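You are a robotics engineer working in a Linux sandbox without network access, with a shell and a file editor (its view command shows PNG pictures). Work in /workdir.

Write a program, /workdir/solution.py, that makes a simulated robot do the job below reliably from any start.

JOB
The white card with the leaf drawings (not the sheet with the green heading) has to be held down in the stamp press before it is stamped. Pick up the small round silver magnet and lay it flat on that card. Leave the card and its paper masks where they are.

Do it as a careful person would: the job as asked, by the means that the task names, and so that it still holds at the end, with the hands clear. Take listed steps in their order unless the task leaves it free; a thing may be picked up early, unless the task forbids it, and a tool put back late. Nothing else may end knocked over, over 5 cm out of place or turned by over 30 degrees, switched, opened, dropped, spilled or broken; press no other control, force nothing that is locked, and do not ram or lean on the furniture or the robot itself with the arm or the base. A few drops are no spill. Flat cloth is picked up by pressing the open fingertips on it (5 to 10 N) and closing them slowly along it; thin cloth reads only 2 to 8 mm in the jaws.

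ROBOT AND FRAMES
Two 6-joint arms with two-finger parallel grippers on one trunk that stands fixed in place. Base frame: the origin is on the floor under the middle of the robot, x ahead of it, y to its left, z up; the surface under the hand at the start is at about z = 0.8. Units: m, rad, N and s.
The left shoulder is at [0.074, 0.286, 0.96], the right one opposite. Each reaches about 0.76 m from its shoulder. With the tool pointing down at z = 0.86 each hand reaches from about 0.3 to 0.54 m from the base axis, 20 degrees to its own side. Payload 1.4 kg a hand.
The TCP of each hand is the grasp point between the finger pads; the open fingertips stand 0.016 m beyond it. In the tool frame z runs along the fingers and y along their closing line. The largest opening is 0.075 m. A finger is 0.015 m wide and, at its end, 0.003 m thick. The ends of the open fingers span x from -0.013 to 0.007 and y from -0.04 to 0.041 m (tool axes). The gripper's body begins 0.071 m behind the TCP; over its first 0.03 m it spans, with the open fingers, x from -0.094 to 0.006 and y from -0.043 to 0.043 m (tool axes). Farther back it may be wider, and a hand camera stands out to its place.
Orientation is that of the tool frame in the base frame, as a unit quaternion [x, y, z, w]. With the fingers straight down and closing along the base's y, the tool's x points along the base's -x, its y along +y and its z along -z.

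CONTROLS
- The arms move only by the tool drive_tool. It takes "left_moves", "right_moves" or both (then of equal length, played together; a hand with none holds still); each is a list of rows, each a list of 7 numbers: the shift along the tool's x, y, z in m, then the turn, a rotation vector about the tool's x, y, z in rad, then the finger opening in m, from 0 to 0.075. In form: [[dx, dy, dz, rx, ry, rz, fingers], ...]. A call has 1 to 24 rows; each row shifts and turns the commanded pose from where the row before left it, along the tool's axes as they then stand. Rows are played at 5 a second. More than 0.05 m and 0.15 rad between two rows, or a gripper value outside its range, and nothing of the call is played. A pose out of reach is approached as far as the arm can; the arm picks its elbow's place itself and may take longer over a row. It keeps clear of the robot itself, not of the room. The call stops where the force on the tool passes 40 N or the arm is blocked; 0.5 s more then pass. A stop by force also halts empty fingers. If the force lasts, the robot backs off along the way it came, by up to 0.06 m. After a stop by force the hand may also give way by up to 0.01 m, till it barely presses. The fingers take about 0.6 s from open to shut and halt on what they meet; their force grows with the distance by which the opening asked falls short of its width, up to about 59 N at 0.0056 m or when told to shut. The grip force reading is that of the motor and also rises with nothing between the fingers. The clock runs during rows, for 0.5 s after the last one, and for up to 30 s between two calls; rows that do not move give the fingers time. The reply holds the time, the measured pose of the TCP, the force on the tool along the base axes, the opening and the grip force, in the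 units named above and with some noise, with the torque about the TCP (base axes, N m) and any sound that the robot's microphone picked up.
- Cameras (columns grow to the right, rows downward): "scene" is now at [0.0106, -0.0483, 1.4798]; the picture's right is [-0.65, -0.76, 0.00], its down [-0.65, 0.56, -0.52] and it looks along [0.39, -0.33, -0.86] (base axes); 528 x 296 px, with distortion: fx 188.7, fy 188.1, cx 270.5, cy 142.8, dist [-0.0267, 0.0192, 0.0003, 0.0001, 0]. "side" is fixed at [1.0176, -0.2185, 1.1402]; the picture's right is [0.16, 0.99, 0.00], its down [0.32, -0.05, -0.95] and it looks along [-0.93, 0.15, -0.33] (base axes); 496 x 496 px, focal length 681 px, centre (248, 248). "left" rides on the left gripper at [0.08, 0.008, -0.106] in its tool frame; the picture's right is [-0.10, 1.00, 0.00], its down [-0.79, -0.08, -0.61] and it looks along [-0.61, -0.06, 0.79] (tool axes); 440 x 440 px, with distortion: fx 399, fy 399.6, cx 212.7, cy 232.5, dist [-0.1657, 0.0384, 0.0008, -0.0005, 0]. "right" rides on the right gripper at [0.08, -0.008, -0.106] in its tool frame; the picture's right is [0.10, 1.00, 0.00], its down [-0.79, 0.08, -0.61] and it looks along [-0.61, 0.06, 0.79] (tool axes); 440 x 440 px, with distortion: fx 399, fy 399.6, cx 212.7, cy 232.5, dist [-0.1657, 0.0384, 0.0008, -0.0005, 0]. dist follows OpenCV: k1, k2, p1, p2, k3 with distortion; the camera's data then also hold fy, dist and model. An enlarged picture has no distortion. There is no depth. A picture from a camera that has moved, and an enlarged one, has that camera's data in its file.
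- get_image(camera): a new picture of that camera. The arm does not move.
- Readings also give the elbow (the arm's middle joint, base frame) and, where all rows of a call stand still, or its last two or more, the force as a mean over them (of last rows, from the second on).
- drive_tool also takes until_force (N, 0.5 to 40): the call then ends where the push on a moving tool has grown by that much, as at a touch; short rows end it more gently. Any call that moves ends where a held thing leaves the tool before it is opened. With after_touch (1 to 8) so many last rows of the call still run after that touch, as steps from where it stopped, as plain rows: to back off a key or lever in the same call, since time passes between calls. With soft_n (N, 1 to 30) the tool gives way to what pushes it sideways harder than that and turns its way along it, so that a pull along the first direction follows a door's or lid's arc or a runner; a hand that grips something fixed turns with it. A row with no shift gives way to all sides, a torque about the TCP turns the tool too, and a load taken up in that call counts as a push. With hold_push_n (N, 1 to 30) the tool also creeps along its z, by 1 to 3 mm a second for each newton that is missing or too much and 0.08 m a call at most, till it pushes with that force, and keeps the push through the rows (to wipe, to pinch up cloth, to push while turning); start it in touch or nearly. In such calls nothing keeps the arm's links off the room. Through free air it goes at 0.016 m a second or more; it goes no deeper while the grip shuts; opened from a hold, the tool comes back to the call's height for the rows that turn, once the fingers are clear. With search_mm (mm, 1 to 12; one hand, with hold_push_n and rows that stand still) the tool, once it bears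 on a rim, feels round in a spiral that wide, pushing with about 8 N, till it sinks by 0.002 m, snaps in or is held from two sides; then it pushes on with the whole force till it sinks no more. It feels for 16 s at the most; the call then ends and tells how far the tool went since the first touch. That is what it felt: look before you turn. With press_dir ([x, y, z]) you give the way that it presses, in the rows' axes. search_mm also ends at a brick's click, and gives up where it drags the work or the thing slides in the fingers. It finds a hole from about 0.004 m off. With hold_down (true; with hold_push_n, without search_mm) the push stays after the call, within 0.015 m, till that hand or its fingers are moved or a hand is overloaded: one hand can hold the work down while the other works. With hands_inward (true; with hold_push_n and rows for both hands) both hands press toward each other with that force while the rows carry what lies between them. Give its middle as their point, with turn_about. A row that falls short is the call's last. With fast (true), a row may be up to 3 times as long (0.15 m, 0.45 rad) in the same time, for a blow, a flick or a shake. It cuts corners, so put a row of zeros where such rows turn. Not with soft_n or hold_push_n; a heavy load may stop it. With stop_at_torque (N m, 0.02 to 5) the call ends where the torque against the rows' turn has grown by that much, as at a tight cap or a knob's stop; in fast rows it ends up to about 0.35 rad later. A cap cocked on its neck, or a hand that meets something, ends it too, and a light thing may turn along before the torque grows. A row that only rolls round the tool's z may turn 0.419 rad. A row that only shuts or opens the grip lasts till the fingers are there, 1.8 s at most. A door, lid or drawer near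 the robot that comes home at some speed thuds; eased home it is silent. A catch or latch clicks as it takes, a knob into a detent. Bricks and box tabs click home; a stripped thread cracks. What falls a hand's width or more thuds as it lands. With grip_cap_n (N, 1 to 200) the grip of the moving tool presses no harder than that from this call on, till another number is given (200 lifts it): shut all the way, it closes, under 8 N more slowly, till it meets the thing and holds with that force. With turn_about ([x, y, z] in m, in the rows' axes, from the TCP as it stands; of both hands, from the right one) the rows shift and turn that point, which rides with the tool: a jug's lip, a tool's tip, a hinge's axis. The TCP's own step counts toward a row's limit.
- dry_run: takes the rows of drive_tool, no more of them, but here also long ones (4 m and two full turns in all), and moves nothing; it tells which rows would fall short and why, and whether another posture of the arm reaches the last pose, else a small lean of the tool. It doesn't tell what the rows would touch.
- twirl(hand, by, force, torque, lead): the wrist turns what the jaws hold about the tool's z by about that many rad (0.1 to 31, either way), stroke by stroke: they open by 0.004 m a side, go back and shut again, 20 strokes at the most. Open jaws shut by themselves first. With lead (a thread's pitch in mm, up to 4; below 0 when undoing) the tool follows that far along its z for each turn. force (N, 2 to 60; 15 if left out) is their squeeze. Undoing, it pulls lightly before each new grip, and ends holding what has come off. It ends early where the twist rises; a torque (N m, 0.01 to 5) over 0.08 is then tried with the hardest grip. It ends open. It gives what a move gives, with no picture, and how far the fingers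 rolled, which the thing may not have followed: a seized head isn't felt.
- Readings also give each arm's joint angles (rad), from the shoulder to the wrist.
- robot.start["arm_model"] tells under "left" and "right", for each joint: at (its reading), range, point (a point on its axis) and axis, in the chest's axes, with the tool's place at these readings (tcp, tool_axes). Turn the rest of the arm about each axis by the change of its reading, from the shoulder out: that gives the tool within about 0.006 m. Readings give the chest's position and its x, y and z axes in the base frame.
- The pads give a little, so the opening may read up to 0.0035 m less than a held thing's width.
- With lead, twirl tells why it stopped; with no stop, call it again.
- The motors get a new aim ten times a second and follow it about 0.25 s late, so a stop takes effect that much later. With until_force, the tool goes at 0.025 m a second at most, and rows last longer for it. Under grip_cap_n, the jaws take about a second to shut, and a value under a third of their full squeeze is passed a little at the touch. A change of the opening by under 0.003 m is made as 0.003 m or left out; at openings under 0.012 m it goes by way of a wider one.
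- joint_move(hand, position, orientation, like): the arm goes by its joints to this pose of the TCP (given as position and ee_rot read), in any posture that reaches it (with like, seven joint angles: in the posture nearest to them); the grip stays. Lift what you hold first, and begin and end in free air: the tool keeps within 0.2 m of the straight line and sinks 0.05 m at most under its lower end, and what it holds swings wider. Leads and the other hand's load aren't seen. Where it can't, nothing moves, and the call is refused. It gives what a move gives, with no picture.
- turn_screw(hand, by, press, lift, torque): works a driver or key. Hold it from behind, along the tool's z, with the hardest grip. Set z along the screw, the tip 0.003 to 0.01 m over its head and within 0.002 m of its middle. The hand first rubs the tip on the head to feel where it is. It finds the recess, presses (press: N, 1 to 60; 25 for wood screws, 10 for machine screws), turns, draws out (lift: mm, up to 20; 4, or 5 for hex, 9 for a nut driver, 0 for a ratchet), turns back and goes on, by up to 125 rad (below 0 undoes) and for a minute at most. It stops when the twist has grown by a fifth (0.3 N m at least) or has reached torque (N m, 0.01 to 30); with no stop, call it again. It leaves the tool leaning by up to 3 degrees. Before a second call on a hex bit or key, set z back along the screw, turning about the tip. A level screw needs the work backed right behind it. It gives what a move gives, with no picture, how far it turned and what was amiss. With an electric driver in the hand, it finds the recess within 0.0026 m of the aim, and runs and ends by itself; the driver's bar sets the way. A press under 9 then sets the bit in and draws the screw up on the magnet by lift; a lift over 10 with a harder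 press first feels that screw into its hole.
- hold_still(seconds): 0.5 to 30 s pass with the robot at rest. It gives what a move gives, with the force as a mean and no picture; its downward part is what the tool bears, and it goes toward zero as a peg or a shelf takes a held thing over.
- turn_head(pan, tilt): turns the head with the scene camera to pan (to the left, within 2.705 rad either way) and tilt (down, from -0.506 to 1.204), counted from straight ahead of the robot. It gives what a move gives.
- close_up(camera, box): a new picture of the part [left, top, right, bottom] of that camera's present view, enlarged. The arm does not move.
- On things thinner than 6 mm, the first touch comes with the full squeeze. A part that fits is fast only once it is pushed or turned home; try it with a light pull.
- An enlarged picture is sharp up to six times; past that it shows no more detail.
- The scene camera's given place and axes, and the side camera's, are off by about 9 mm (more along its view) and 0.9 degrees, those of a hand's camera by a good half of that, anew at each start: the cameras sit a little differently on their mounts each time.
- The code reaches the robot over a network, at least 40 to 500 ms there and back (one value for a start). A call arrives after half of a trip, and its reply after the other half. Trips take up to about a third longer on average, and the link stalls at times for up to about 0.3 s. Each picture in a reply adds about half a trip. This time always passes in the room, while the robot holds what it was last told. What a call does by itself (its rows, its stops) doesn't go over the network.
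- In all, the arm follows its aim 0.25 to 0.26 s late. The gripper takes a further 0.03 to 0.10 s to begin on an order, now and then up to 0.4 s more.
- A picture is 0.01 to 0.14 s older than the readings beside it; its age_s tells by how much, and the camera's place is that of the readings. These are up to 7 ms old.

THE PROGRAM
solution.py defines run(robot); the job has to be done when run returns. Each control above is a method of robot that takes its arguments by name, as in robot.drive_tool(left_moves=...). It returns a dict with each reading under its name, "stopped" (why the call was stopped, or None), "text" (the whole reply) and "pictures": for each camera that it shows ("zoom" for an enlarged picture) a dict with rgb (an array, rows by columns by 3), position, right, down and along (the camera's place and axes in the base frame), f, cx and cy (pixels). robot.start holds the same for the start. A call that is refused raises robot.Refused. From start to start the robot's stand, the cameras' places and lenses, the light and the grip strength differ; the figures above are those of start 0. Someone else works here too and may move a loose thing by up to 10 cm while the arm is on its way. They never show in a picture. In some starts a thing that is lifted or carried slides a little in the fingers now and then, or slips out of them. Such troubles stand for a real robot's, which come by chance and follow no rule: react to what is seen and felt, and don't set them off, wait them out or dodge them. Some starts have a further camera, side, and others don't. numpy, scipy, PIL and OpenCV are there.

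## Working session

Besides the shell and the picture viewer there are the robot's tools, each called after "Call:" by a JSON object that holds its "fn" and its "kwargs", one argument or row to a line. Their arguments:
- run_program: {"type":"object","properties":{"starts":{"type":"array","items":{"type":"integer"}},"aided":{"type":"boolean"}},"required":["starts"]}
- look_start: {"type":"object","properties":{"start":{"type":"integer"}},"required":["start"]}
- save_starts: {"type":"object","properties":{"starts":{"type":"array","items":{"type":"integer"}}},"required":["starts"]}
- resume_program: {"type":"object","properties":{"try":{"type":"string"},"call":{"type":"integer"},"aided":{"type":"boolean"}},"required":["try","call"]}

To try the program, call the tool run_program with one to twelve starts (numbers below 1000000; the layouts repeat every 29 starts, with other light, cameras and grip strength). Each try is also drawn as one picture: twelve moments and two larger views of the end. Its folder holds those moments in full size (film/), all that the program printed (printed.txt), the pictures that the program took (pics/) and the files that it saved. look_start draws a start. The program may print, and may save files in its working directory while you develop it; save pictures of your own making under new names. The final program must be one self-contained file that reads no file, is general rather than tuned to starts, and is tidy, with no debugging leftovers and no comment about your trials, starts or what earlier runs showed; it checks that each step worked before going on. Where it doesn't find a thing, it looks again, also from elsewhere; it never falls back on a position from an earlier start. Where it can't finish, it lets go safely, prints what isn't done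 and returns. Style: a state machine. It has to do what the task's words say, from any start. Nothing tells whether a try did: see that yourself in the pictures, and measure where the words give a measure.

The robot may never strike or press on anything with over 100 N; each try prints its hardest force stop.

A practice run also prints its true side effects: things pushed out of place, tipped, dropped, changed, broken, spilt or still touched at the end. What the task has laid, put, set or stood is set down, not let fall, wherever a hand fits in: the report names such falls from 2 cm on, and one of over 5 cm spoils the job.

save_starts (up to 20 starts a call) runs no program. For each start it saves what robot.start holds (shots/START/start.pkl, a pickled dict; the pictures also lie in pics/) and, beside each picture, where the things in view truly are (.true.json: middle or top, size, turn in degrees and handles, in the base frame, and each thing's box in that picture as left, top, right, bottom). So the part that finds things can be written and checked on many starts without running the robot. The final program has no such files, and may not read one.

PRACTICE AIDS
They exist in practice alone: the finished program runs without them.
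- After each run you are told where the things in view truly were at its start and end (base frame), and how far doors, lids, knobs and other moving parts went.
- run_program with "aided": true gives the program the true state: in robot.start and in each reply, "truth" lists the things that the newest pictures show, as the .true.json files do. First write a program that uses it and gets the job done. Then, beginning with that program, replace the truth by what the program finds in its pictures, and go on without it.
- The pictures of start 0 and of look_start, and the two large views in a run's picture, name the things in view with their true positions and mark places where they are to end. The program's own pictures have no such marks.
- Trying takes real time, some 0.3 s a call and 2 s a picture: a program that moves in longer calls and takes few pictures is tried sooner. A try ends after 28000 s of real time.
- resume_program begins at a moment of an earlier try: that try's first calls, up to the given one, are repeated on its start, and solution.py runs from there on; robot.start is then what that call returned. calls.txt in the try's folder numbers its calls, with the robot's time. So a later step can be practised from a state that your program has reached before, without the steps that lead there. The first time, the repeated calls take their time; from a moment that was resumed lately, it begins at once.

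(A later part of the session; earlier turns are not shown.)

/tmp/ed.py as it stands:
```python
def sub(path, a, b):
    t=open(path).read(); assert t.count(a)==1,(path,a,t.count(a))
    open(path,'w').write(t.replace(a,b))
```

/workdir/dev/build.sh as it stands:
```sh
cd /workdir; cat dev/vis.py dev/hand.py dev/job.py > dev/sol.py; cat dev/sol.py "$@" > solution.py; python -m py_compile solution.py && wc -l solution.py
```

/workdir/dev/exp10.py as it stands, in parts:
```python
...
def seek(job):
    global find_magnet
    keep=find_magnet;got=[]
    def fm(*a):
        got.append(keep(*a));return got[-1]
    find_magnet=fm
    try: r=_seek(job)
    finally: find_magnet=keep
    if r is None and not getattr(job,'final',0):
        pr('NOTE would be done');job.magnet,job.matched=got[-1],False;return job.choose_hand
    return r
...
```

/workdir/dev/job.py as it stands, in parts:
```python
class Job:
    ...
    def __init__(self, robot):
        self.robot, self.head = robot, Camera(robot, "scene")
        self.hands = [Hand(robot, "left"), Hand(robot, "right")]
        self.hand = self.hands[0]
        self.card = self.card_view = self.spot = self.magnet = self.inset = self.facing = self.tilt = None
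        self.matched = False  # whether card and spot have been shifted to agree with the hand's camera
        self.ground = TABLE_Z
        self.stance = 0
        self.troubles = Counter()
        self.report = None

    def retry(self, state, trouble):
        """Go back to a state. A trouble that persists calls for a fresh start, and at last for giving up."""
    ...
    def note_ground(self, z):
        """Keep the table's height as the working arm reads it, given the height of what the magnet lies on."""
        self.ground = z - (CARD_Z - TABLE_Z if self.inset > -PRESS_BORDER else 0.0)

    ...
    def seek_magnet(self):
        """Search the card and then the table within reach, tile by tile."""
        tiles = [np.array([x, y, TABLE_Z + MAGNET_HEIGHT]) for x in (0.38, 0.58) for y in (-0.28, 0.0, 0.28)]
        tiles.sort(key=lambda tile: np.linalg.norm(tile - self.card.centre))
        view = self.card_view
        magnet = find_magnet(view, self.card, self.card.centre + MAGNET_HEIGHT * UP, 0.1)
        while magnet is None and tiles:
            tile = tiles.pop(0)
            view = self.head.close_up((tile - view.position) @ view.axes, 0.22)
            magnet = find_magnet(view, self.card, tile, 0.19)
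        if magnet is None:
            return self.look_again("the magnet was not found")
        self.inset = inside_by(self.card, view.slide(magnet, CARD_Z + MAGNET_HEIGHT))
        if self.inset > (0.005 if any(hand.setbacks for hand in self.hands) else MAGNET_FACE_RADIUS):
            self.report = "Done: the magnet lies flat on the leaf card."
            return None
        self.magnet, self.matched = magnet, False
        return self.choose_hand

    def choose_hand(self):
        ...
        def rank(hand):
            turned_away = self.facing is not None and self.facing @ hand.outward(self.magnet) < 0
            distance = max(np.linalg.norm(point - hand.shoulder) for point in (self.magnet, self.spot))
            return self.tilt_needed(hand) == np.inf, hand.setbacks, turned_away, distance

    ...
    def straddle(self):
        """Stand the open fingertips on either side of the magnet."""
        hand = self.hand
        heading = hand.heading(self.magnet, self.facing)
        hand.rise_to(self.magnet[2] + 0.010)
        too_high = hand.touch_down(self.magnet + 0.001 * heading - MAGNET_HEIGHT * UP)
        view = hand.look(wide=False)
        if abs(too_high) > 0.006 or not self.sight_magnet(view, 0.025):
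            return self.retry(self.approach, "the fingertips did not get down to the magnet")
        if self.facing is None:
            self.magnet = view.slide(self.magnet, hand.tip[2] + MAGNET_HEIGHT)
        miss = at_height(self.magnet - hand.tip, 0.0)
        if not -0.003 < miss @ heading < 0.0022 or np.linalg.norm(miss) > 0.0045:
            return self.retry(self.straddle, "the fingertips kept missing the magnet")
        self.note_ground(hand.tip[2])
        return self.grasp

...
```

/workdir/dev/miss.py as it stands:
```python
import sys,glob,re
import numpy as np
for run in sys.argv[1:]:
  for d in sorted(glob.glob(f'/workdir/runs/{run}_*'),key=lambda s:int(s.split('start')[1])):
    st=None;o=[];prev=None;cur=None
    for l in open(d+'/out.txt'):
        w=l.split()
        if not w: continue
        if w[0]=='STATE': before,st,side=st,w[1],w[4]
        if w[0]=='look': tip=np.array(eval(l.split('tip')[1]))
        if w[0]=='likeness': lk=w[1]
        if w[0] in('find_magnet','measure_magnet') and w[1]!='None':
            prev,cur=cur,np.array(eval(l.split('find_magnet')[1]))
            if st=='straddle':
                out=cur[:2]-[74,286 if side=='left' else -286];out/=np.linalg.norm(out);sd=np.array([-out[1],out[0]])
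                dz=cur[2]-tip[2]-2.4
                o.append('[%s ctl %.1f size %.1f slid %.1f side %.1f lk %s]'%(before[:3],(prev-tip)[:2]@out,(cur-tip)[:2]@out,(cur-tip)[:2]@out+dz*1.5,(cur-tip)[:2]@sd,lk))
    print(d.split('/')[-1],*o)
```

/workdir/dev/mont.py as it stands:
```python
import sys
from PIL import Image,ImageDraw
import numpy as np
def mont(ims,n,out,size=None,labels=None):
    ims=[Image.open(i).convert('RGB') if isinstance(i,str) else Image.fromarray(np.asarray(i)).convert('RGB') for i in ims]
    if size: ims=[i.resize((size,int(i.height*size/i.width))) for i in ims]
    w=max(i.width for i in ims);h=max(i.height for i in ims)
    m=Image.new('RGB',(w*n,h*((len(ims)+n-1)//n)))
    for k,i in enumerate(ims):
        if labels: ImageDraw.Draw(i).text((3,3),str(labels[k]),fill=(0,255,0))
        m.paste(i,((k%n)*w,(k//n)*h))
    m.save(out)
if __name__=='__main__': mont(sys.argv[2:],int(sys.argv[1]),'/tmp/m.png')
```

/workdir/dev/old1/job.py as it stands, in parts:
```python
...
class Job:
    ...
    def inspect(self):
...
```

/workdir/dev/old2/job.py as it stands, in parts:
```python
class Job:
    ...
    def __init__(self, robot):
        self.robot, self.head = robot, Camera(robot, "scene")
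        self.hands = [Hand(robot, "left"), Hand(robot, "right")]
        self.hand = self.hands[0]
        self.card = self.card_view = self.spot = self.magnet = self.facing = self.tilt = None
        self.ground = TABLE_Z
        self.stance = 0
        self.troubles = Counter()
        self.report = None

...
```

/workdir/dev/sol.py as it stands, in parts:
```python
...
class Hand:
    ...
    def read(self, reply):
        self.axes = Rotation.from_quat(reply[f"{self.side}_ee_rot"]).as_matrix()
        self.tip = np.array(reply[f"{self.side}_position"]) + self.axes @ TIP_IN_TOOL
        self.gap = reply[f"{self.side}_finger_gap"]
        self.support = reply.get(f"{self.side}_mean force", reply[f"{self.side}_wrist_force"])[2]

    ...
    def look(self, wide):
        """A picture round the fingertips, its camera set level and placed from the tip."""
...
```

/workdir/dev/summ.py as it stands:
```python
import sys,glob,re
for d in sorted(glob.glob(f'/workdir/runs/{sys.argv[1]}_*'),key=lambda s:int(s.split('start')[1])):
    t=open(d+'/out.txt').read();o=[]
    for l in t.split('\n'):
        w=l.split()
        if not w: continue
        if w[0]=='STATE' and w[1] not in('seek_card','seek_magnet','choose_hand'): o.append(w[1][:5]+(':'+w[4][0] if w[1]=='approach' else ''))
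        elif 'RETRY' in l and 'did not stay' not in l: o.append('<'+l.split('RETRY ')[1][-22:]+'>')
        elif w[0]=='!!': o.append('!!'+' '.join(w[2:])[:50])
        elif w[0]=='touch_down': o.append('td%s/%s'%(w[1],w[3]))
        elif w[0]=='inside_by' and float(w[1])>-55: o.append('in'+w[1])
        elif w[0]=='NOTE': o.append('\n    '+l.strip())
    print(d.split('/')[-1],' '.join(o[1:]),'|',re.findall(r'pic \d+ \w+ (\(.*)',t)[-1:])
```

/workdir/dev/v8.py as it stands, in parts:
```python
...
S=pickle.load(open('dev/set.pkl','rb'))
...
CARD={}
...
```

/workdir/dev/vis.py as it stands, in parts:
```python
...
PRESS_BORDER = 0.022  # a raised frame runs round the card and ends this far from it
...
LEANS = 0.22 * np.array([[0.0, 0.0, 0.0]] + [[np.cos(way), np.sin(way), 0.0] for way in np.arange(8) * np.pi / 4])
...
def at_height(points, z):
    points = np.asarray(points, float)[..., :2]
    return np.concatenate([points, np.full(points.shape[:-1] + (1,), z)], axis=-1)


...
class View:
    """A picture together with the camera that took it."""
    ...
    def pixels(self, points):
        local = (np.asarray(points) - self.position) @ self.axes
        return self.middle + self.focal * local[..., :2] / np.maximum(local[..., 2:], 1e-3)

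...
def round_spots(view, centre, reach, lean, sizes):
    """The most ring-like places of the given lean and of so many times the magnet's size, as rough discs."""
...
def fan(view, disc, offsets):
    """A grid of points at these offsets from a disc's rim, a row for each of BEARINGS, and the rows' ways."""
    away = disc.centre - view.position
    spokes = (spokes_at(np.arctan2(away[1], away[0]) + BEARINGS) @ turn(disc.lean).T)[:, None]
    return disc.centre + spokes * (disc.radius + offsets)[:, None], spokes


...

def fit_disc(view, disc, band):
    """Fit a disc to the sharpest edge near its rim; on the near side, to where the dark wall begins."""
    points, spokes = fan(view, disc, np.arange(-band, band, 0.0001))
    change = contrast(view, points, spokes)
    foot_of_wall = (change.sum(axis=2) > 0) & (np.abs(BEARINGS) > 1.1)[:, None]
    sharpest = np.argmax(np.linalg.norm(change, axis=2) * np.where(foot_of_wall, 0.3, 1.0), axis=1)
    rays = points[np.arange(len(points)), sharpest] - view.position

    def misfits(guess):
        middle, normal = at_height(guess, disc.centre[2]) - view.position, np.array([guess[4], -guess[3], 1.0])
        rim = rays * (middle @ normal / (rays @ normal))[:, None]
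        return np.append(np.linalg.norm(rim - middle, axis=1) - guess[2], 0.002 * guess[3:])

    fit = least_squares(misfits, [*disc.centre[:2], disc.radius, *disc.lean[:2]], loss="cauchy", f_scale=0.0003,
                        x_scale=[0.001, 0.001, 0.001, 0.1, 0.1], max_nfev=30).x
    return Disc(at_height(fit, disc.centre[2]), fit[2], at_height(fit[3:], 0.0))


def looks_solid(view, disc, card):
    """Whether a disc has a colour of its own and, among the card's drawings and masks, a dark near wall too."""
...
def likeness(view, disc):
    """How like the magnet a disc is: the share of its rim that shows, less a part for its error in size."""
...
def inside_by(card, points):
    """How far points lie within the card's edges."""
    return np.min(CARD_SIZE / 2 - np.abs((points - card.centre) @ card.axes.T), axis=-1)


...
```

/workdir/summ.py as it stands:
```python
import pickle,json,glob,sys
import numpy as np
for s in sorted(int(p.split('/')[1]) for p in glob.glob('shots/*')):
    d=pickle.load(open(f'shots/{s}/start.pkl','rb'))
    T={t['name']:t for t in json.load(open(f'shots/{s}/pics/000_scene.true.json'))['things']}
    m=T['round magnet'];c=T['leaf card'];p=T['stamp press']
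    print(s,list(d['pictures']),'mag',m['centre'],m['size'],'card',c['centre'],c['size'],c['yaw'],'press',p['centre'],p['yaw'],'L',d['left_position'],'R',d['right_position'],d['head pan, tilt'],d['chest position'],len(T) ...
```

View /tmp/m.png

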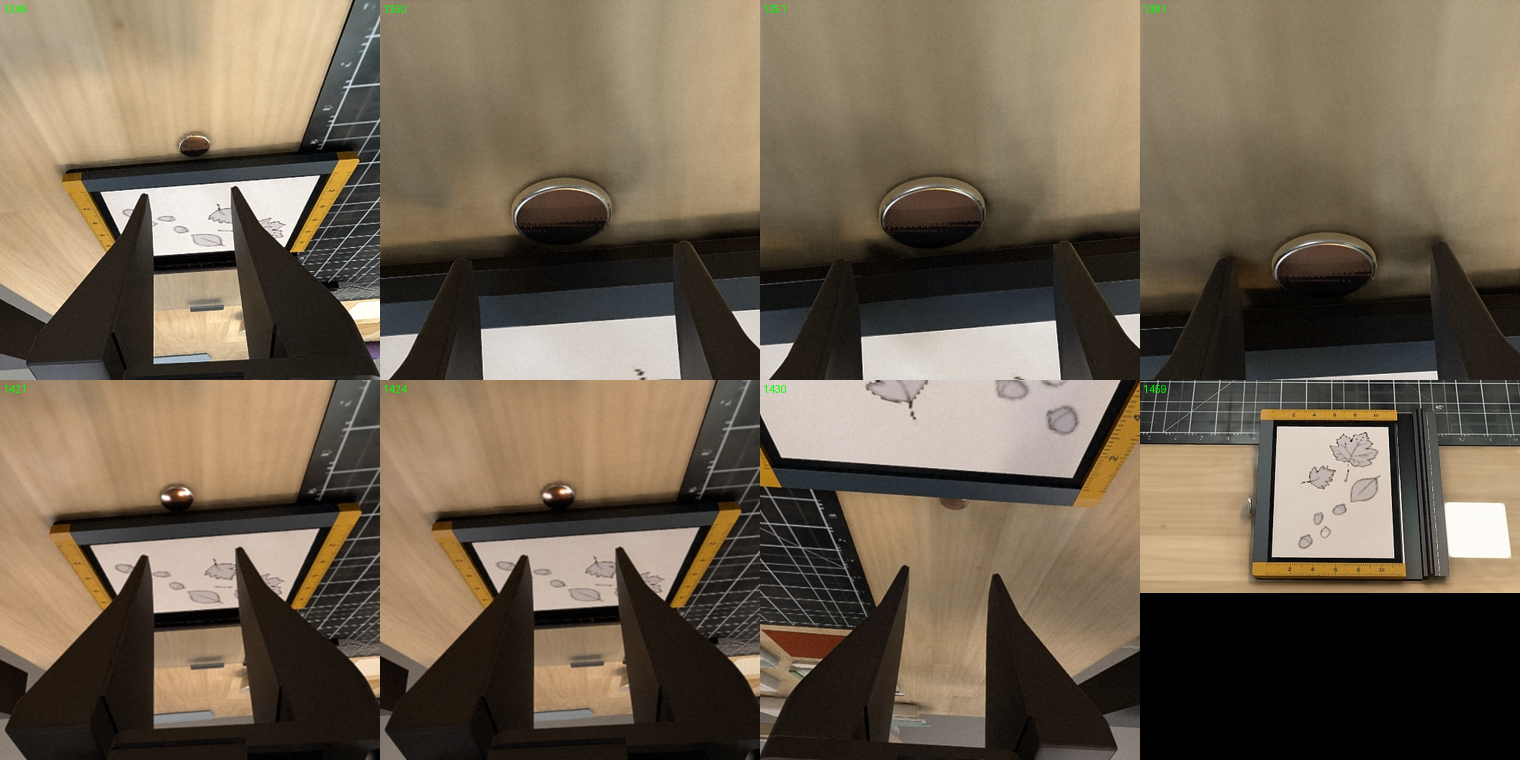

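```bash
cd /workdir && cat > dev/v12.py <<'E'
from v8 import *
from mont import mont
np.set_printoptions(precision=1,suppress=True)
ims=[];lab=[]
for k in eval(sys.argv[1]):
    o=S[k];v=View(o['pic']);card=CARD[o['run']]
    z=o['tip'][2]-{'approach':.047,'descend':.012,'straddle':-.0024}[o['state']];c=at_height(o['tip'],z);reach=.08 if o['wide'] else .03
    res=[]
    for lean in LEANS:
        for r in round_spots(v,c,reach,lean,np.linspace(.8,1.2,5))[:12]:
            d=fit_disc(v,fit_disc(v,r,.002),.0015)
            res.append((likeness(v,d),likeness(v,r),looks_solid(v,r,card),looks_solid(v,d,card),d,r))
    res.sort(key=lambda x:-x[0]);im=cv2.resize(v.rgb,None,fx=4,fy=4,interpolation=cv2.INTER_CUBIC)
    br=max(res,key=lambda x:x[1])
    for x,i,col in((res[0],4,(0,255,0)),(br,5,(255,0,0))):
        d=x[i];print(k,'fit %.2f rough %.2f'%x[:2],x[2:4],'r %.1f'%(d.radius*1e3),np.degrees(d.lean[:2]),d.centre*1e3,'in %.0f'%(inside_by(card,d.centre)*1e3))
        for q in v.pixels(fan(v,d,np.zeros(1))[0][::2,0]): cv2.circle(im,tuple((q*4+1.5).astype(int).tolist()),1,col)
    h=140 if o['wide'] else 330
    x,y=np.clip(v.pixels(br[5].centre)*4,h,v.size*4-h).astype(int);ims.append(im[y-h:y+h,x-h:x+h]);lab.append(k)
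mont(ims,4,'/tmp/m.png',size=330,labels=lab)
E
python dev/v12.py "[1421,1439,1265,1271,1248,1275,1334,1335,1350,1165,1166,1167]"
```

```text
1421 fit 0.54 rough 0.61 (np.True_, np.True_) r 8.5 [14.5 -6.2] [412.9 -87.8 810.5] in -27
1421 fit 0.41 rough 0.64 (np.True_, np.True_) r 8.8 [-8.9 -8.9] [413.4 -82.6 817.5] in -32
1439 fit 0.46 rough 0.41 (np.False_, np.False_) r 8.3 [-5.1 -7. ] [ 436.1 -135.9  832.7] in 21
1439 fit 0.44 rough 0.66 (np.True_, np.True_) r 8.8 [-8.9 -8.9] [413.8 -81.6 818.5] in -33
1265 fit 0.63 rough 0.67 (np.True_, np.True_) r 8.5 [10.2 -6.2] [497.1  57.6 805.1] in -23
1265 fit 0.63 rough 0.67 (np.True_, np.True_) r 8.8 [12.6  0. ] [496.9  58.  805.1] in -23
1271 fit 0.58 rough 0.53 (np.True_, np.True_) r 8.7 [ 9.2 -6.3] [496.6  53.8 802. ] in -19
1271 fit 0.58 rough 0.62 (np.True_, np.True_) r 8.8 [12.6  0. ] [496.4  55.8 803. ] in -21
1248 fit 0.62 rough 0.57 (np.True_, np.True_) r 8.8 [11.6 -2.9] [495.7  56.  803.7] in -22
1248 fit 0.61 rough 0.59 (np.True_, False) r 9.7 [0. 0.] [495.7  52.3 802.5] in -18
1275 fit 0.60 rough 0.57 (np.True_, np.True_) r 8.8 [-0.9 -1. ] [496.6  63.4 812.6] in -29
1275 fit 0.60 rough 0.57 (np.True_, np.True_) r 8.8 [-12.6   0. ] [496.7  63.8 812.6] in -29
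1334 fit 0.84 rough 0.85 (np.True_, np.True_) r 8.8 [-0.8 -1.1] [421.   46.  808.8] in -59
1334 fit 0.83 rough 0.93 (np.True_, np.True_) r 8.8 [ -0.  -12.6] [417.   48.9 812.4] in -62
1335 fit 0.00 rough -0.10 (np.True_, False) r 5.8 [  7.5 -44. ] [441.   53.7 811.7] in -66
1335 fit -0.03 rough -0.05 (False, False) r 9.7 [12.6  0. ] [446.8  50.2 807.2] in -63
1350 fit 0.90 rough 0.53 (np.True_, np.True_) r 8.8 [-0.8  0.3] [420.    8.7 805.4] in -21
1350 fit 0.83 rough 0.83 (np.True_, np.True_) r 8.8 [-8.9 -8.9] [419.3  10.4 805.6] in -23
1165 fit 0.84 rough 0.51 (np.True_, np.True_) r 9.0 [-5.6 -0. ] [460.2 -83.5 810.6] in -31
1165 fit 0.84 rough 0.67 (np.True_, np.True_) r 9.7 [0. 0.] [459.9 -82.2 811.1] in -32
1166 fit 0.90 rough 0.66 (np.True_, np.True_) r 8.9 [-5.9  0.2] [461.4 -81.3 810.7] in -33
1166 fit 0.89 rough 0.92 (np.True_, np.True_) r 7.9 [0. 0.] [461.5 -83.2 811. ] in -31
1167 fit 0.89 rough 0.48 (np.True_, np.True_) r 8.8 [-6.1 -0. ] [460.6 -82.3 810.9] in -32
1167 fit 0.82 rough 0.66 (np.True_, np.True_) r 9.7 [0. 0.] [460.4 -81.1 811.4] in -33
```

View /tmp/m.png

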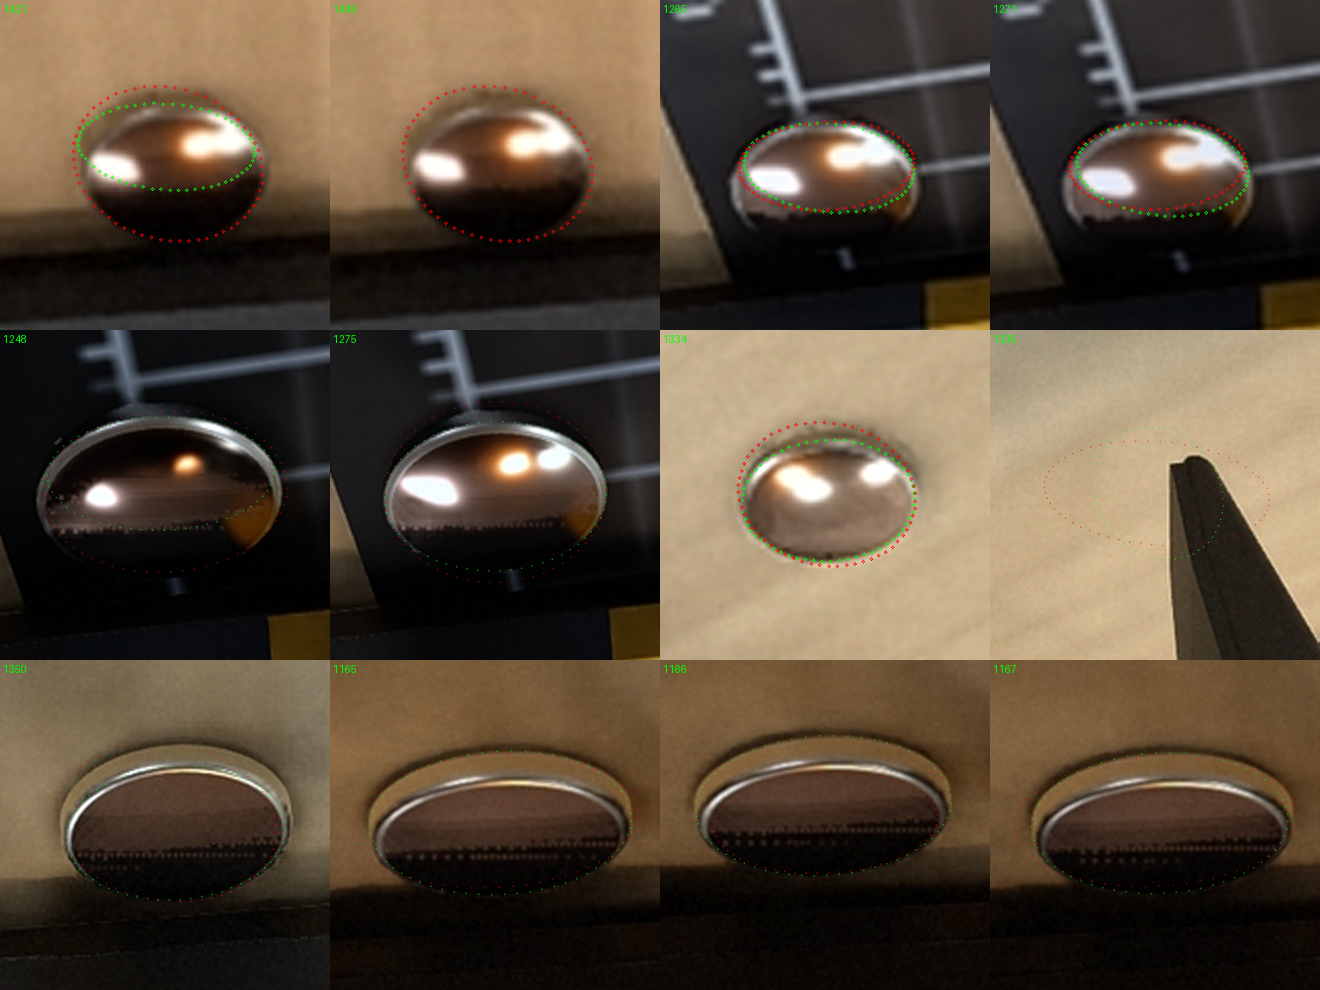

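```bash
cd /workdir && cat > dev/v13.py <<'E'
from v8 import *
import vis,inspect
from mont import mont
np.set_printoptions(precision=1,suppress=True)
src=inspect.getsource(vis.fit_disc).replace('def fit_disc(view, disc, band)','def fit2(view, disc, band, stiff)').replace('0.002 * guess[3:]','stiff * guess[3:]')
src=src.replace('np.array([guess[4], -guess[3], 1.0])','np.array([guess[4]*(stiff<1), -guess[3]*(stiff<1), 1.0])')
exec(src)
ims=[];lab=[]
for k in eval(sys.argv[1]):
    o=S[k];v=View(o['pic']);card=CARD[o['run']]
    if len(sys.argv)>2: v.colours=(np.sqrt(v.colours+4)*18).astype(np.float32)
    z=o['tip'][2]-{'approach':.035,'descend':.012,'straddle':-.0024}[o['state']];c=at_height(o['tip'],z);reach=.08 if o['wide'] else .03
    im=cv2.resize(v.rgb,None,fx=4,fy=4,interpolation=cv2.INTER_CUBIC)
    for stiff,col in((.002,(255,0,0)),(1,(0,255,0))):
        res=[]
        for lean in (LEANS if stiff<1 else LEANS[:1]):
            for r in round_spots(v,c,reach,lean,np.linspace(.8,1.2,5))[:25]:
                d=fit2(v,fit2(v,r,.002,stiff),.0015,stiff)
                res.append((likeness(v,d)*looks_solid(v,d,card),d))
        l,d=max(res,key=lambda x:x[0]);print(k,stiff,'fit %.2f'%l,'r %.1f'%(d.radius*1e3),np.degrees(d.lean[:2]),(v.position+(d.centre-v.position)*.0088/d.radius)*1e3)
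        for q in v.pixels(fan(v,d,np.zeros(1))[0][::2,0]): cv2.circle(im,tuple((q*4+1.5).astype(int).tolist()),1 if o['wide'] else 3,col,-1)
    h=140 if o['wide'] else 330
    x,y=np.clip(v.pixels(d.centre)*4,h,v.size*4-h).astype(int);ims.append(im[y-h:y+h,x-h:x+h]);lab.append(k)
mont(ims,4,'/tmp/m.png',size=300,labels=lab)
E
python dev/v13.py "[1421,1439,1265,1271,1248,1275,1165,1167]"; echo; python dev/v13.py "[1421,1439,1265,1271,1248,1275,1165,1167]" sqrt
```

```text
1421 0.002 fit 0.48 r 7.4 [14.4 -5.9] [412.4 -93.9 804.8]
1421 1 fit 0.46 r 7.8 [0. 0.] [413.5 -89.  812.9]
1439 0.002 fit 0.45 r 8.4 [-28.2   3.1] [ 502.8 -102.4  830.2]
1439 1 fit 0.41 r 7.8 [0. 0.] [413.5 -87.  814.6]
1265 0.002 fit 0.58 r 9.3 [-10.1  16.3] [499.2  80.8 829.6]
1265 1 fit 0.25 r 7.7 [0. 0.] [567.4  64.7 805.1]
1271 0.002 fit 0.54 r 8.1 [ 5.2 -1.5] [497.7  64.  812.2]
1271 1 fit 0.24 r 7.6 [0. 0.] [568.4  62.  802.2]
1248 0.002 fit 0.62 r 8.8 [11.6 -2.9] [495.6  55.9 803.7]
1248 1 fit 0.29 r 9.7 [0. 0.] [511.9  56.7 812.3]
1275 0.002 fit 0.60 r 8.8 [-0.9 -1. ] [496.7  63.9 813.1]
1275 1 fit 0.22 r 8.5 [0. 0.] [505.1  27.2 810. ]
1165 0.002 fit 0.84 r 9.0 [-5.6 -0. ] [460.3 -81.3 811.7]
1165 1 fit 0.74 r 9.9 [0. 0.] [460.8 -69.9 817.6]
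1167 0.002 fit 0.89 r 8.8 [-6.1 -0. ] [460.6 -81.8 811.2]
1167 1 fit 0.76 r 9.9 [0. 0.] [461.5 -68.4 817.9]

1421 0.002 fit 0.46 r 9.1 [19.7 -7.9] [485.5 -64.7 841.4]
1421 1 fit 0.51 r 7.7 [0. 0.] [413.4 -90.6 811.5]
1439 0.002 fit 0.45 r 7.4 [-6.2  1.3] [413.  -95.6 806.7]
1439 1 fit 0.51 r 7.8 [0. 0.] [413.5 -88.  813.8]
1265 0.002 fit 0.71 r 8.0 [ 4.3 -1. ] [497.6  64.8 812.7]
1265 1 fit 0.58 r 8.3 [0. 0.] [497.9  66.5 814.9]
1271 0.002 fit 0.75 r 8.5 [ 4.5 -1. ] [497.8  65.  813.2]
1271 1 fit 0.58 r 8.4 [0. 0.] [498.   65.6 814.3]
1248 0.002 fit 0.67 r 9.8 [-0.3 -0.1] [496.1  64.3 813.2]
1248 1 fit 0.67 r 9.9 [0. 0.] [496.1  64.5 813.4]
1275 0.002 fit 0.63 r 8.1 [11.  -2.5] [496.1  56.9 804.8]
1275 1 fit 0.25 r 7.1 [0. 0.] [515.7  30.4 789.5]
1165 0.002 fit 0.87 r 9.1 [-5.3  0.3] [460.4 -80.3 812.2]
1165 1 fit 0.77 r 9.9 [0. 0.] [460.8 -69.8 817.6]
1167 0.002 fit 0.91 r 9.2 [-4.9  0.3] [461.  -78.4 812.9]
1167 1 fit 0.81 r 9.9 [0. 0.] [461.5 -68.6 817.8]
```

View /tmp/m.png

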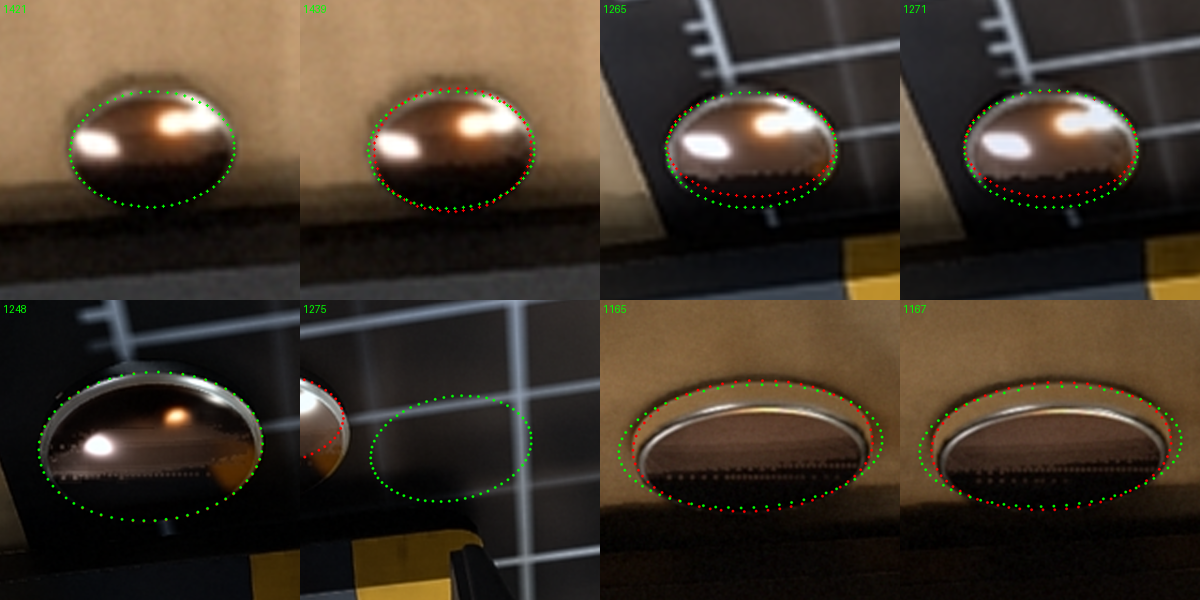

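```bash
cd /workdir && python dev/miss.py 017 | sed 's/\] /]\n   /g'; n=$(grep -n 'touch_down 8.7' runs/017_start22/out.txt | head -1 | cut -d: -f1); sed -n "$((n-22)),$((n+2))p" runs/017_start22/out.txt | grep -v inside_by | cut -c1-130;  n=$(grep -n 'touch_down -2.1' runs/017_start22/out.txt | head -1 | cut -d: -f1); sed -n "$((n-16)),$((n+5))p" runs/017_start22/out.txt | grep -v inside_by | cut -c1-130
```

```text
STATE choose_hand call 216 left tip [278.0, 416.9, 890.1] aimz 891.0 gap 65.3 tilt 25
    edge_facing [-0. -1. -0.]
STATE approach call 216 left tip [278.0, 416.9, 890.1] aimz 891.0 gap 65.3 tilt 25
   pic 217 left ([0.422, 0.019, 0.801], 0)
    find_lean [0.97 2.02 0.  ]
    look tip [414.7, 40.5, 856.0]
    likeness 0.84 r 8.53 lean [0. 1.] at [419.5, 16.8, 811.4]
    measure_magnet [419.6, 12.3, 807.5]
STATE descend call 218 left tip [414.7, 40.5, 856.0] aimz 854.2 gap 35.3 tilt 25
   pic 219 left ([0.422, 0.019, 0.801], 0)
    look tip [421.3, 14.5, 817.3]
    likeness 0.82 r 8.57 lean [-8.  3.] at [420.3, 12.6, 807.5]
    measure_magnet [420.2, 9.3, 805.0]
STATE straddle call 220 left tip [421.3, 14.5, 817.3] aimz 815.5 gap 35.3 tilt 25
    swing side -4.4 -> [418.4, 10.7, 817.2] lag 1.7 f 0.4
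    swing out 6.2 -> [423.9, 6.1, 819.0] lag 2.3 f 0.6
    swing z -3.0 -> [424.2, 6.6, 818.5] lag 4.7 f 1.3
    swing z -3.0 -> [423.3, 6.5, 814.9] lag 4.2 f 0.6
    swing z -3.0 -> [422.9, 7.5, 811.8] lag 4.1 f 1.6
    swing z -3.0 -> [422.9, 7.5, 811.5] lag 6.8 f 2.5
    swing z -3.0 -> [422.9, 7.5, 811.3] lag 9.6 f 3.1
    touch_down 8.7 gap 35.5
   pic 227 left ([0.422, 0.019, 0.801], 0)
    look tip [422.9, 7.5, 811.3]
STATE descend call 335 left tip [416.5, 39.1, 832.9] aimz 831.0 gap 34.3 tilt 25
   pic 336 left ([0.422, 0.019, 0.801], 0)
    look tip [422.0, 13.6, 816.1]
    likeness 0.75 r 9.03 lean [-1.  3.] at [420.3, 10.4, 806.4]
    measure_magnet [420.5, 13.5, 808.6]
STATE straddle call 337 left tip [422.0, 13.6, 816.1] aimz 814.4 gap 34.3 tilt 25
    swing z 4.3 -> [423.9, 12.2, 818.0] lag -0.6 f -0.6
    swing z -3.0 -> [423.9, 12.2, 817.9] lag 2.3 f 0.6
    swing z -3.0 -> [424.1, 12.1, 816.8] lag 4.2 f 0.1
    swing z -3.0 -> [424.3, 11.5, 815.5] lag 5.9 f 1.5
    swing z -3.0 -> [423.3, 12.4, 811.6] lag 4.9 f 1.3
    swing z -3.0 -> [422.4, 13.3, 808.4] lag 4.7 f 1.3
    swing z -3.0 -> [421.9, 14.1, 805.9] lag 5.3 f 1.4
    swing z -3.0 -> [421.6, 14.2, 804.4] lag 6.8 f 1.9
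    swing z -3.0 -> [421.5, 14.0, 804.2] lag 9.6 f 3.5
    swing z -3.0 -> [421.4, 13.9, 804.1] lag 12.5 f 4.8
    touch_down -2.1 gap 34.3
   pic 347 left ([0.422, 0.019, 0.801], 0)
    look tip [421.4, 13.9, 804.1]
    likeness 0.60 r 8.46 lean [-6.  3.] at [420.7, 16.0, 808.6]
    likeness 0.55 r 8.28 lean [10.  5.] at [420.8, 18.1, 808.7]
    likeness 0.62 r 8.53 lean [-6.  3.] at [420.7, 15.4, 808.2]Traceback (most recent call last):
  File "/workdir/dev/miss.py", line 13, in <module>
    prev,cur=cur,np.array(eval(l.split('find_magnet')[1]))
                               ~~~~~~~~~~~~~~~~~~~~~~^^^
IndexError: list index out of range
```

```bash
cd /workdir && python - <<'E'
import sys;sys.path.insert(0,'/tmp')
from ed import sub
v='dev/vis.py';j='dev/job.py'
sub('dev/miss.py',"l.split('find_magnet')[1]","l.split('_magnet')[1]")
sub(j,'''        view = hand.look(wide=False)
        if abs(too_high)''','''        if too_high > 0.006 and self.facing is not None:
            self.magnet = self.magnet - 0.004 * self.facing
            return self.retry(self.straddle, "the fingers kept landing on the press's frame")
        view = hand.look(wide=False)
        if abs(too_high)''')
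sub(j,'''        if self.facing is None:
            self.magnet = view.slide''','''        if not self.on_press:
            self.magnet = view.slide''')
sub(j,'if self.inset > -PRESS_BORDER else 0.0','if self.on_press else 0.0')
sub(j,'''        self.inset = inside_by(''','''        inset = inside_by(''')
sub(j,'''        if self.inset > (0.005''','''        if inset > (0.005''')
sub(j,'self.magnet, self.matched = magnet, False','self.magnet, self.on_press, self.matched = magnet, inset > -PRESS_BORDER, False')
sub(j,'''self.magnet = self.inset = self.facing = self.tilt = None
''','''self.magnet = self.facing = self.tilt = None
        self.on_press = False  # whether the magnet has fallen on the press, where it may lie aslant
''')
sub(j,'hand.setbacks, turned_away, distance','hand.setbacks + 1.5 * turned_away, distance')
sub('dev/exp10.py','job.magnet,job.matched=got[-1],False','job.magnet,job.matched,job.on_press=got[-1],False,True')
t=open('dev/exp10.py').read().split('\n')
t[1]='PLANS={0:[(-10,82),(-10,84),(-10,88),(20,112),(52,112)],1:[(-10,86),(-10,92),(-10,100),(-10,112),(56,112),(80,112)],2:[(-10,90),(-10,97),(20,112),(54,112),(90,112),(-10,86)]}'
open('dev/exp10.py','w').write('\n'.join(t))
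E
python dev/miss.py 017 | sed 's/\] /]\n   /g'; bash dev/build.sh dev/dbg.py dev/exp10.py
```

```text
017_start22 [des ctl -0.4 size 0.5 slid 0.2 side -1.3 lk 0.93]
   [des ctl -1.7 size -3.6 slid 0.9 side -4.9 lk 0.88]
   [str ctl 0.4 size 2.6 slid 3.0 side -0.6 lk 0.84]
   [des ctl 1.5 size 1.1 slid 7.4 side -1.7 lk 0.86]
   [des ctl -0.9 size -1.3 slid -2.5 side 1.5 lk 0.92]
   [des ctl -0.5 size 0.4 slid 2.8 side 2.3 lk 0.89]
   [des ctl 0.3 size -0.1 slid 1.4 side 1.7 lk 0.89]
   [des ctl -0.5 size 0.6 slid -0.5 side -2.2 lk 0.60]
   [des ctl -2.4 size -3.0 slid -3.8 side 2.1 lk 0.82]
   [str ctl 0.3 size -0.5 slid -0.3 side 3.3 lk 0.89]
   [des ctl -1.4 size -0.7 slid -1.2 side -1.3 lk 0.88]
017_start29 [des ctl -0.7 size 0.1 slid 0.7 side 0.6 lk 0.91]
   [des ctl 0.1 size 0.5 slid 0.9 side -0.2 lk 0.85]
   [des ctl 0.8 size 0.7 slid 4.9 side 0.5 lk 0.84]
   [des ctl 0.6 size 1.8 slid 3.1 side 0.8 lk 0.81]
017_start30 [des ctl 0.8 size 1.2 slid 1.7 side 1.8 lk 0.97]
   [des ctl 0.5 size 1.2 slid 4.0 side -0.9 lk 0.97]
830 solution.py
```

Call:
{"fn": "run_program", "kwargs": {
  "starts": [26,35,30],
  "aided": true
}}

```text
start 26: the program ran to its end; ended at 115 s after 135 calls; force stops 0; side effects: magnet doesn't lie flat; picture: runs/018_start26/film.png
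truly, at the start (base frame, m): round magnet middle [0.55, 0.05, 0.803], turned -90.0 degrees; leaf card middle [0.43, -0.065, 0.809], turned -90.0 degrees; big acorn mask middle [0.376, -0.041, 0.808], turned -90.0 degrees; round acorn mask middle [0.409, -0.071, 0.808], turned -90.0 degrees; slim acorn mask middle [0.399, -0.052, 0.808], turned -90.0 degrees; beech leaf mask middle [0.429, -0.094, 0.809], turned -90.0 degrees; stamp press middle [0.43, -0.072, 0.808], turned -90.0 degrees; clear press lid middle [0.43, -0.232, 0.811], turned to 180.6 degrees (shut 0.0, open 180.0); birch leaf mask middle [0.443, -0.055, 0.809], turned -90.0 degrees; maple leaf mask middle [0.474, -0.086, 0.809], turned -90.0 degrees; rust card base middle [0.565, 0.325, 0.8], turned -93.0 degrees; scrap dish middle [0.525, -0.415, 0.815], turned -90.0 degrees; bone folder middle [0.576, 0.412, 0.803], turned -2.0 degrees
truly, at the end (base frame, m): round magnet middle [0.42, 0.01, 0.808], turned -111.0 degrees; leaf card middle [0.43, -0.065, 0.809], turned -90.0 degrees; clear press lid middle [0.43, -0.232, 0.811], turned to 180.6 degrees (shut 0.0, open 180.0); scrap dish middle [0.525, -0.415, 0.815], turned -90.0 degrees; tweezers leg middle [0.573, -0.261, 0.807], turned to -0.0 degrees (shut 0.0, open 4.0); beech leaf mask middle [0.429, -0.094, 0.809], turned -90.0 degrees; rust card base middle [0.565, 0.325, 0.8], turned -93.0 degrees; bone folder middle [0.576, 0.412, 0.803], turned -2.0 degrees; round acorn mask middle [0.409, -0.071, 0.808], turned -90.0 degrees; scoring board middle [0.58, 0.505, 0.805], turned -90.0 degrees; woodgrain stamp middle [0.62, -0.318, 0.804], turned -87.0 degrees; white card offcut middle [0.525, 0.625, 0.8], turned -111.0 degrees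; stamp press middle [0.43, -0.072, 0.808], turned -90.0 degrees; maple leaf mask middle [0.474, -0.086, 0.809], turned -90.0 degrees; slim acorn mask middle [0.399, -0.052, 0.808], turned -90.0 degrees; big acorn mask middle [0.376, -0.041, 0.808], turned -90.0 degrees
truly, parts that move: clear press lid turns from 0 (shut) to 180 (open) degrees: 180.6 at the start, 180.6 to 180.6 on the way, 180.6 at the end; tweezers leg turns from 0 (shut) to 4 (open) degrees: -0 at the start, -0 to -0 on the way, -0 at the end; embossing folder flap turns from 0 (shut) to 108 (open) degrees: -0 at the start, -0 to -0 on the way, -0 at the end
Not done: the magnet was not seen to lie on the leaf card; the magnet was not found.

start 35: the program ran to its end; ended at 753 s after 572 calls; force stops 0; side effects: none; picture: runs/018_start35/film.png
truly, at the start (base frame, m): round magnet middle [0.55, -0.05, 0.803], turned -90.0 degrees; leaf card middle [0.43, -0.165, 0.809], turned -90.0 degrees; round acorn mask middle [0.409, -0.171, 0.808], turned -90.0 degrees; big acorn mask middle [0.376, -0.141, 0.808], turned -90.0 degrees; slim acorn mask middle [0.399, -0.152, 0.808], turned -90.0 degrees; beech leaf mask middle [0.429, -0.194, 0.809], turned -90.0 degrees; stamp press middle [0.43, -0.172, 0.808], turned -90.0 degrees; clear press lid middle [0.43, -0.332, 0.811], turned to 180.6 degrees (shut 0.0, open 180.0); birch leaf mask middle [0.443, -0.155, 0.809], turned -90.0 degrees; maple leaf mask middle [0.474, -0.186, 0.809], turned -90.0 degrees; white card offcut middle [0.525, 0.525, 0.8], turned -111.0 degrees; scoring board middle [0.58, 0.405, 0.805], turned -90.0 degrees; brown card offcut middle [0.55, 0.565, 0.8], turned -76.0 degrees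; bone folder middle [0.576, 0.312, 0.803], turned -2.0 degrees; rust card base middle [0.565, 0.225, 0.8], turned -93.0 degrees; scrap dish middle [0.525, -0.515, 0.815], turned -90.0 degrees
truly, at the end (base frame, m): round magnet middle [0.403, -0.131, 0.81], turned 3.0 degrees; leaf card middle [0.43, -0.165, 0.809], turned -89.0 degrees; clear press lid middle [0.43, -0.333, 0.811], turned to 180.6 degrees (shut 0.0, open 180.0); scrap dish middle [0.525, -0.515, 0.815], turned -90.0 degrees; beech leaf mask middle [0.429, -0.194, 0.809], turned -89.0 degrees; white card offcut middle [0.525, 0.525, 0.8], turned -111.0 degrees; round acorn mask middle [0.408, -0.172, 0.808], turned -89.0 degrees; slim acorn mask middle [0.399, -0.153, 0.808], turned -89.0 degrees; stamp press middle [0.429, -0.174, 0.808], turned -90.0 degrees; big acorn mask middle [0.375, -0.142, 0.808], turned -89.0 degrees; bent tweezers middle [0.577, -0.367, 0.81], turned 7.0 degrees; tweezers leg middle [0.573, -0.361, 0.807], turned to -0.0 degrees (shut 0.0, open 4.0); maple leaf mask middle [0.474, -0.186, 0.809], turned -89.0 degrees; scoring board middle [0.58, 0.405, 0.805], turned -90.0 degrees; birch leaf mask middle [0.442, -0.156, 0.809], turned -89.0 degrees; brown card offcut middle [0.55, 0.565, 0.8], turned -76.0 degrees
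truly, parts that move: clear press lid turns from 0 (shut) to 180 (open) degrees: 180.6 at the start, 180.6 to 180.6 on the way, 180.6 at the end; tweezers leg turns from 0 (shut) to 4 (open) degrees: -0 at the start, -0 to -0 on the way, -0 at the end
Done: the magnet lies flat on the leaf card.

start 30: the program ran to its end; ended at 501 s after 318 calls; force stops 0; side effects: none; picture: runs/018_start30/film.png
truly, at the start (base frame, m): round magnet middle [0.55, 0.1, 0.803], turned -90.0 degrees; leaf card middle [0.43, -0.015, 0.809], turned -90.0 degrees; clear press lid middle [0.43, -0.182, 0.811], turned to 180.6 degrees (shut 0.0, open 180.0); round acorn mask middle [0.409, -0.021, 0.808], turned -90.0 degrees; beech leaf mask middle [0.429, -0.044, 0.809], turned -90.0 degrees; big acorn mask middle [0.376, 0.009, 0.808], turned -90.0 degrees; slim acorn mask middle [0.399, -0.002, 0.808], turned -90.0 degrees; stamp press middle [0.43, -0.022, 0.808], turned -90.0 degrees; birch leaf mask middle [0.443, -0.005, 0.809], turned -90.0 degrees; maple leaf mask middle [0.474, -0.036, 0.809], turned -90.0 degrees; bent tweezers middle [0.577, -0.217, 0.81], turned 7.0 degrees; tweezers leg middle [0.573, -0.211, 0.807], turned to -0.0 degrees (shut 0.0, open 4.0); scrap dish middle [0.525, -0.365, 0.815], turned -90.0 degrees; rust card base middle [0.565, 0.375, 0.8], turned -93.0 degrees; woodgrain stamp middle [0.62, -0.268, 0.804], turned -87.0 degrees
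truly, at the end (base frame, m): round magnet middle [0.421, 0.014, 0.81], turned 22.0 degrees; leaf card middle [0.431, -0.014, 0.809], turned -90.0 degrees; scrap dish middle [0.525, -0.365, 0.815], turned -90.0 degrees; rust card base middle [0.565, 0.375, 0.8], turned -93.0 degrees; clear press lid middle [0.43, -0.181, 0.811], turned to 180.6 degrees (shut 0.0, open 180.0); bone folder middle [0.576, 0.462, 0.803], turned -2.0 degrees; scoring board middle [0.58, 0.555, 0.805], turned -90.0 degrees; bent tweezers middle [0.577, -0.218, 0.81], turned 7.0 degrees; white card offcut middle [0.525, 0.675, 0.8], turned -111.0 degrees; tweezers leg middle [0.573, -0.211, 0.807], turned to -0.0 degrees (shut 0.0, open 4.0); woodgrain stamp middle [0.62, -0.268, 0.804], turned -87.0 degrees; brown card offcut middle [0.55, 0.715, 0.8], turned -76.0 degrees; beech leaf mask middle [0.43, -0.043, 0.809], turned -90.0 degrees; big acorn mask middle [0.376, 0.01, 0.808], turned -90.0 degrees; round acorn mask middle [0.409, -0.02, 0.808], turned -90.0 degrees; slim acorn mask middle [0.399, -0.001, 0.808], turned -90.0 degrees
truly, parts that move: clear press lid turns from 0 (shut) to 180 (open) degrees: 180.6 at the start, 180.6 to 180.6 on the way, 180.6 at the end; tweezers leg turns from 0 (shut) to 4 (open) degrees: -0 at the start, -0 to -0 on the way, -0 at the end
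Done: the magnet lies flat on the leaf card.
```

```bash
cd /workdir; python dev/summ.py 018 | sed 's/appro:/A:/g; s/desce strad //g; s/ card \[[^]]*\]//; s/\/3[0-9.]*//g' | cut -c1-700
```

```text
018_start26 A:l td-1.4 grasp 
    NOTE dropped (-10, 82) [-10.0, 75.0, -1.0] 55 clear <e magnet was not found> clear <e magnet was not found> clear <e magnet was not found> clear <e magnet was not found> clear <e magnet was not found> clear <e magnet was not found> clear <e magnet was not found> clear <e magnet was not found> clear <e magnet was not found> give_ | ['([0.42, 0.01, 0.808], 55)']
018_start30 A:l td-2.5 grasp 
    NOTE dropped (-10, 90) [-10.0, 90.0, -8.0] 0 clear in-34.3 A:l td-2.2 grasp 
    NOTE dropped (-10, 97) [-12.0, 101.0, -8.0] 0 clear in-44.8 A:l td0.5 <ept missing the magnet> strad td-0.1 grasp !!stopped in row 10 (left hand): the held thing left <s kept being cut short> clear in-39.2 A:l td3.4 <ept missing the magnet> strad td-0.2 grasp 
    NOTE dropped (20, 112) [23.0, 111.0, -8.0] 0 clear in-54.5 A:l td1.3 <ept missing the magnet> strad td0.3 grasp 
    NOTE dropped (54, 112) [46.0, 112.0, -7.0] 174 clear A:l td-4.0 grasp 
    NOTE dropped (90, 112) [85.0, 113.0, -6.0] 0 clear A:l td-1.8 grasp 
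    NOTE dropped (-10, 86) [-11.0, 86.0, -8.0] 0 clear in-30.1 A:l td-1.8 <get down to the magnet> A:l td-2.1 grasp carry in-29.9 set_d td1.9/17.2 relea clear in25.9 | ['([0.421, 0.014, 0.81], 1)']
018_start35 A:r td-2.4 grasp !!stopped in row 4 (right hand): the held thing left <s kept being cut short> clear A:r td-2.9 <ept missing the magnet> strad td0.1 grasp 
    NOTE dropped (-10, 86) [-12.0, 84.0, -8.0] 0 clear in-33.6 A:l td7.5 <g on the press's frame> strad td4.6 <ept missing the magnet> strad td-4.2 <ept missing the magnet> strad td0.6 grasp 
    NOTE dropped (-10, 92) [-8.0, 91.0, -8.0] 0 clear in-39.9 A:l td-1.3 <ept missing the magnet> strad td-0.0 grasp 
    NOTE dropped (-10, 100) [-12.0, 99.0, -8.0] 0 clear in-48.0 A:r td-2.0 <get down to the magnet> A:r td-1.6 <get down to the magnet> A:r td-1.8 <get down to the magnet> clear in-48.0 A:l td-0.8 grasp 
    NOTE dropped (-10, 112) [-10.0, 113.0, -8.0] 0 clear A:r td-1.6 <get down to the magnet> A:r td-2.3 <get down to the magnet> A:r td-1.8 <get down to the magnet> clear A:l td-1.1 grasp !!stopped in row 6 (left hand): the held thing left  <s kept being cut short> clear A:l td-0.5 grasp !!stopped in row 10 (left hand): the held thing left <s kept being cut short> clear A:l td-0.4 <ept missing the magnet> strad td0.3 grasp 
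    NOTE dropped (80, 112) [78.0, 112.0, -6.0] 0 clear A:r td-3.1 <ept missing the magnet> strad td0.3 grasp carry set_d td-2.7/17.3 relea clear in18.9 | ['([0.403, -0.131, 0.81], 1)']
```

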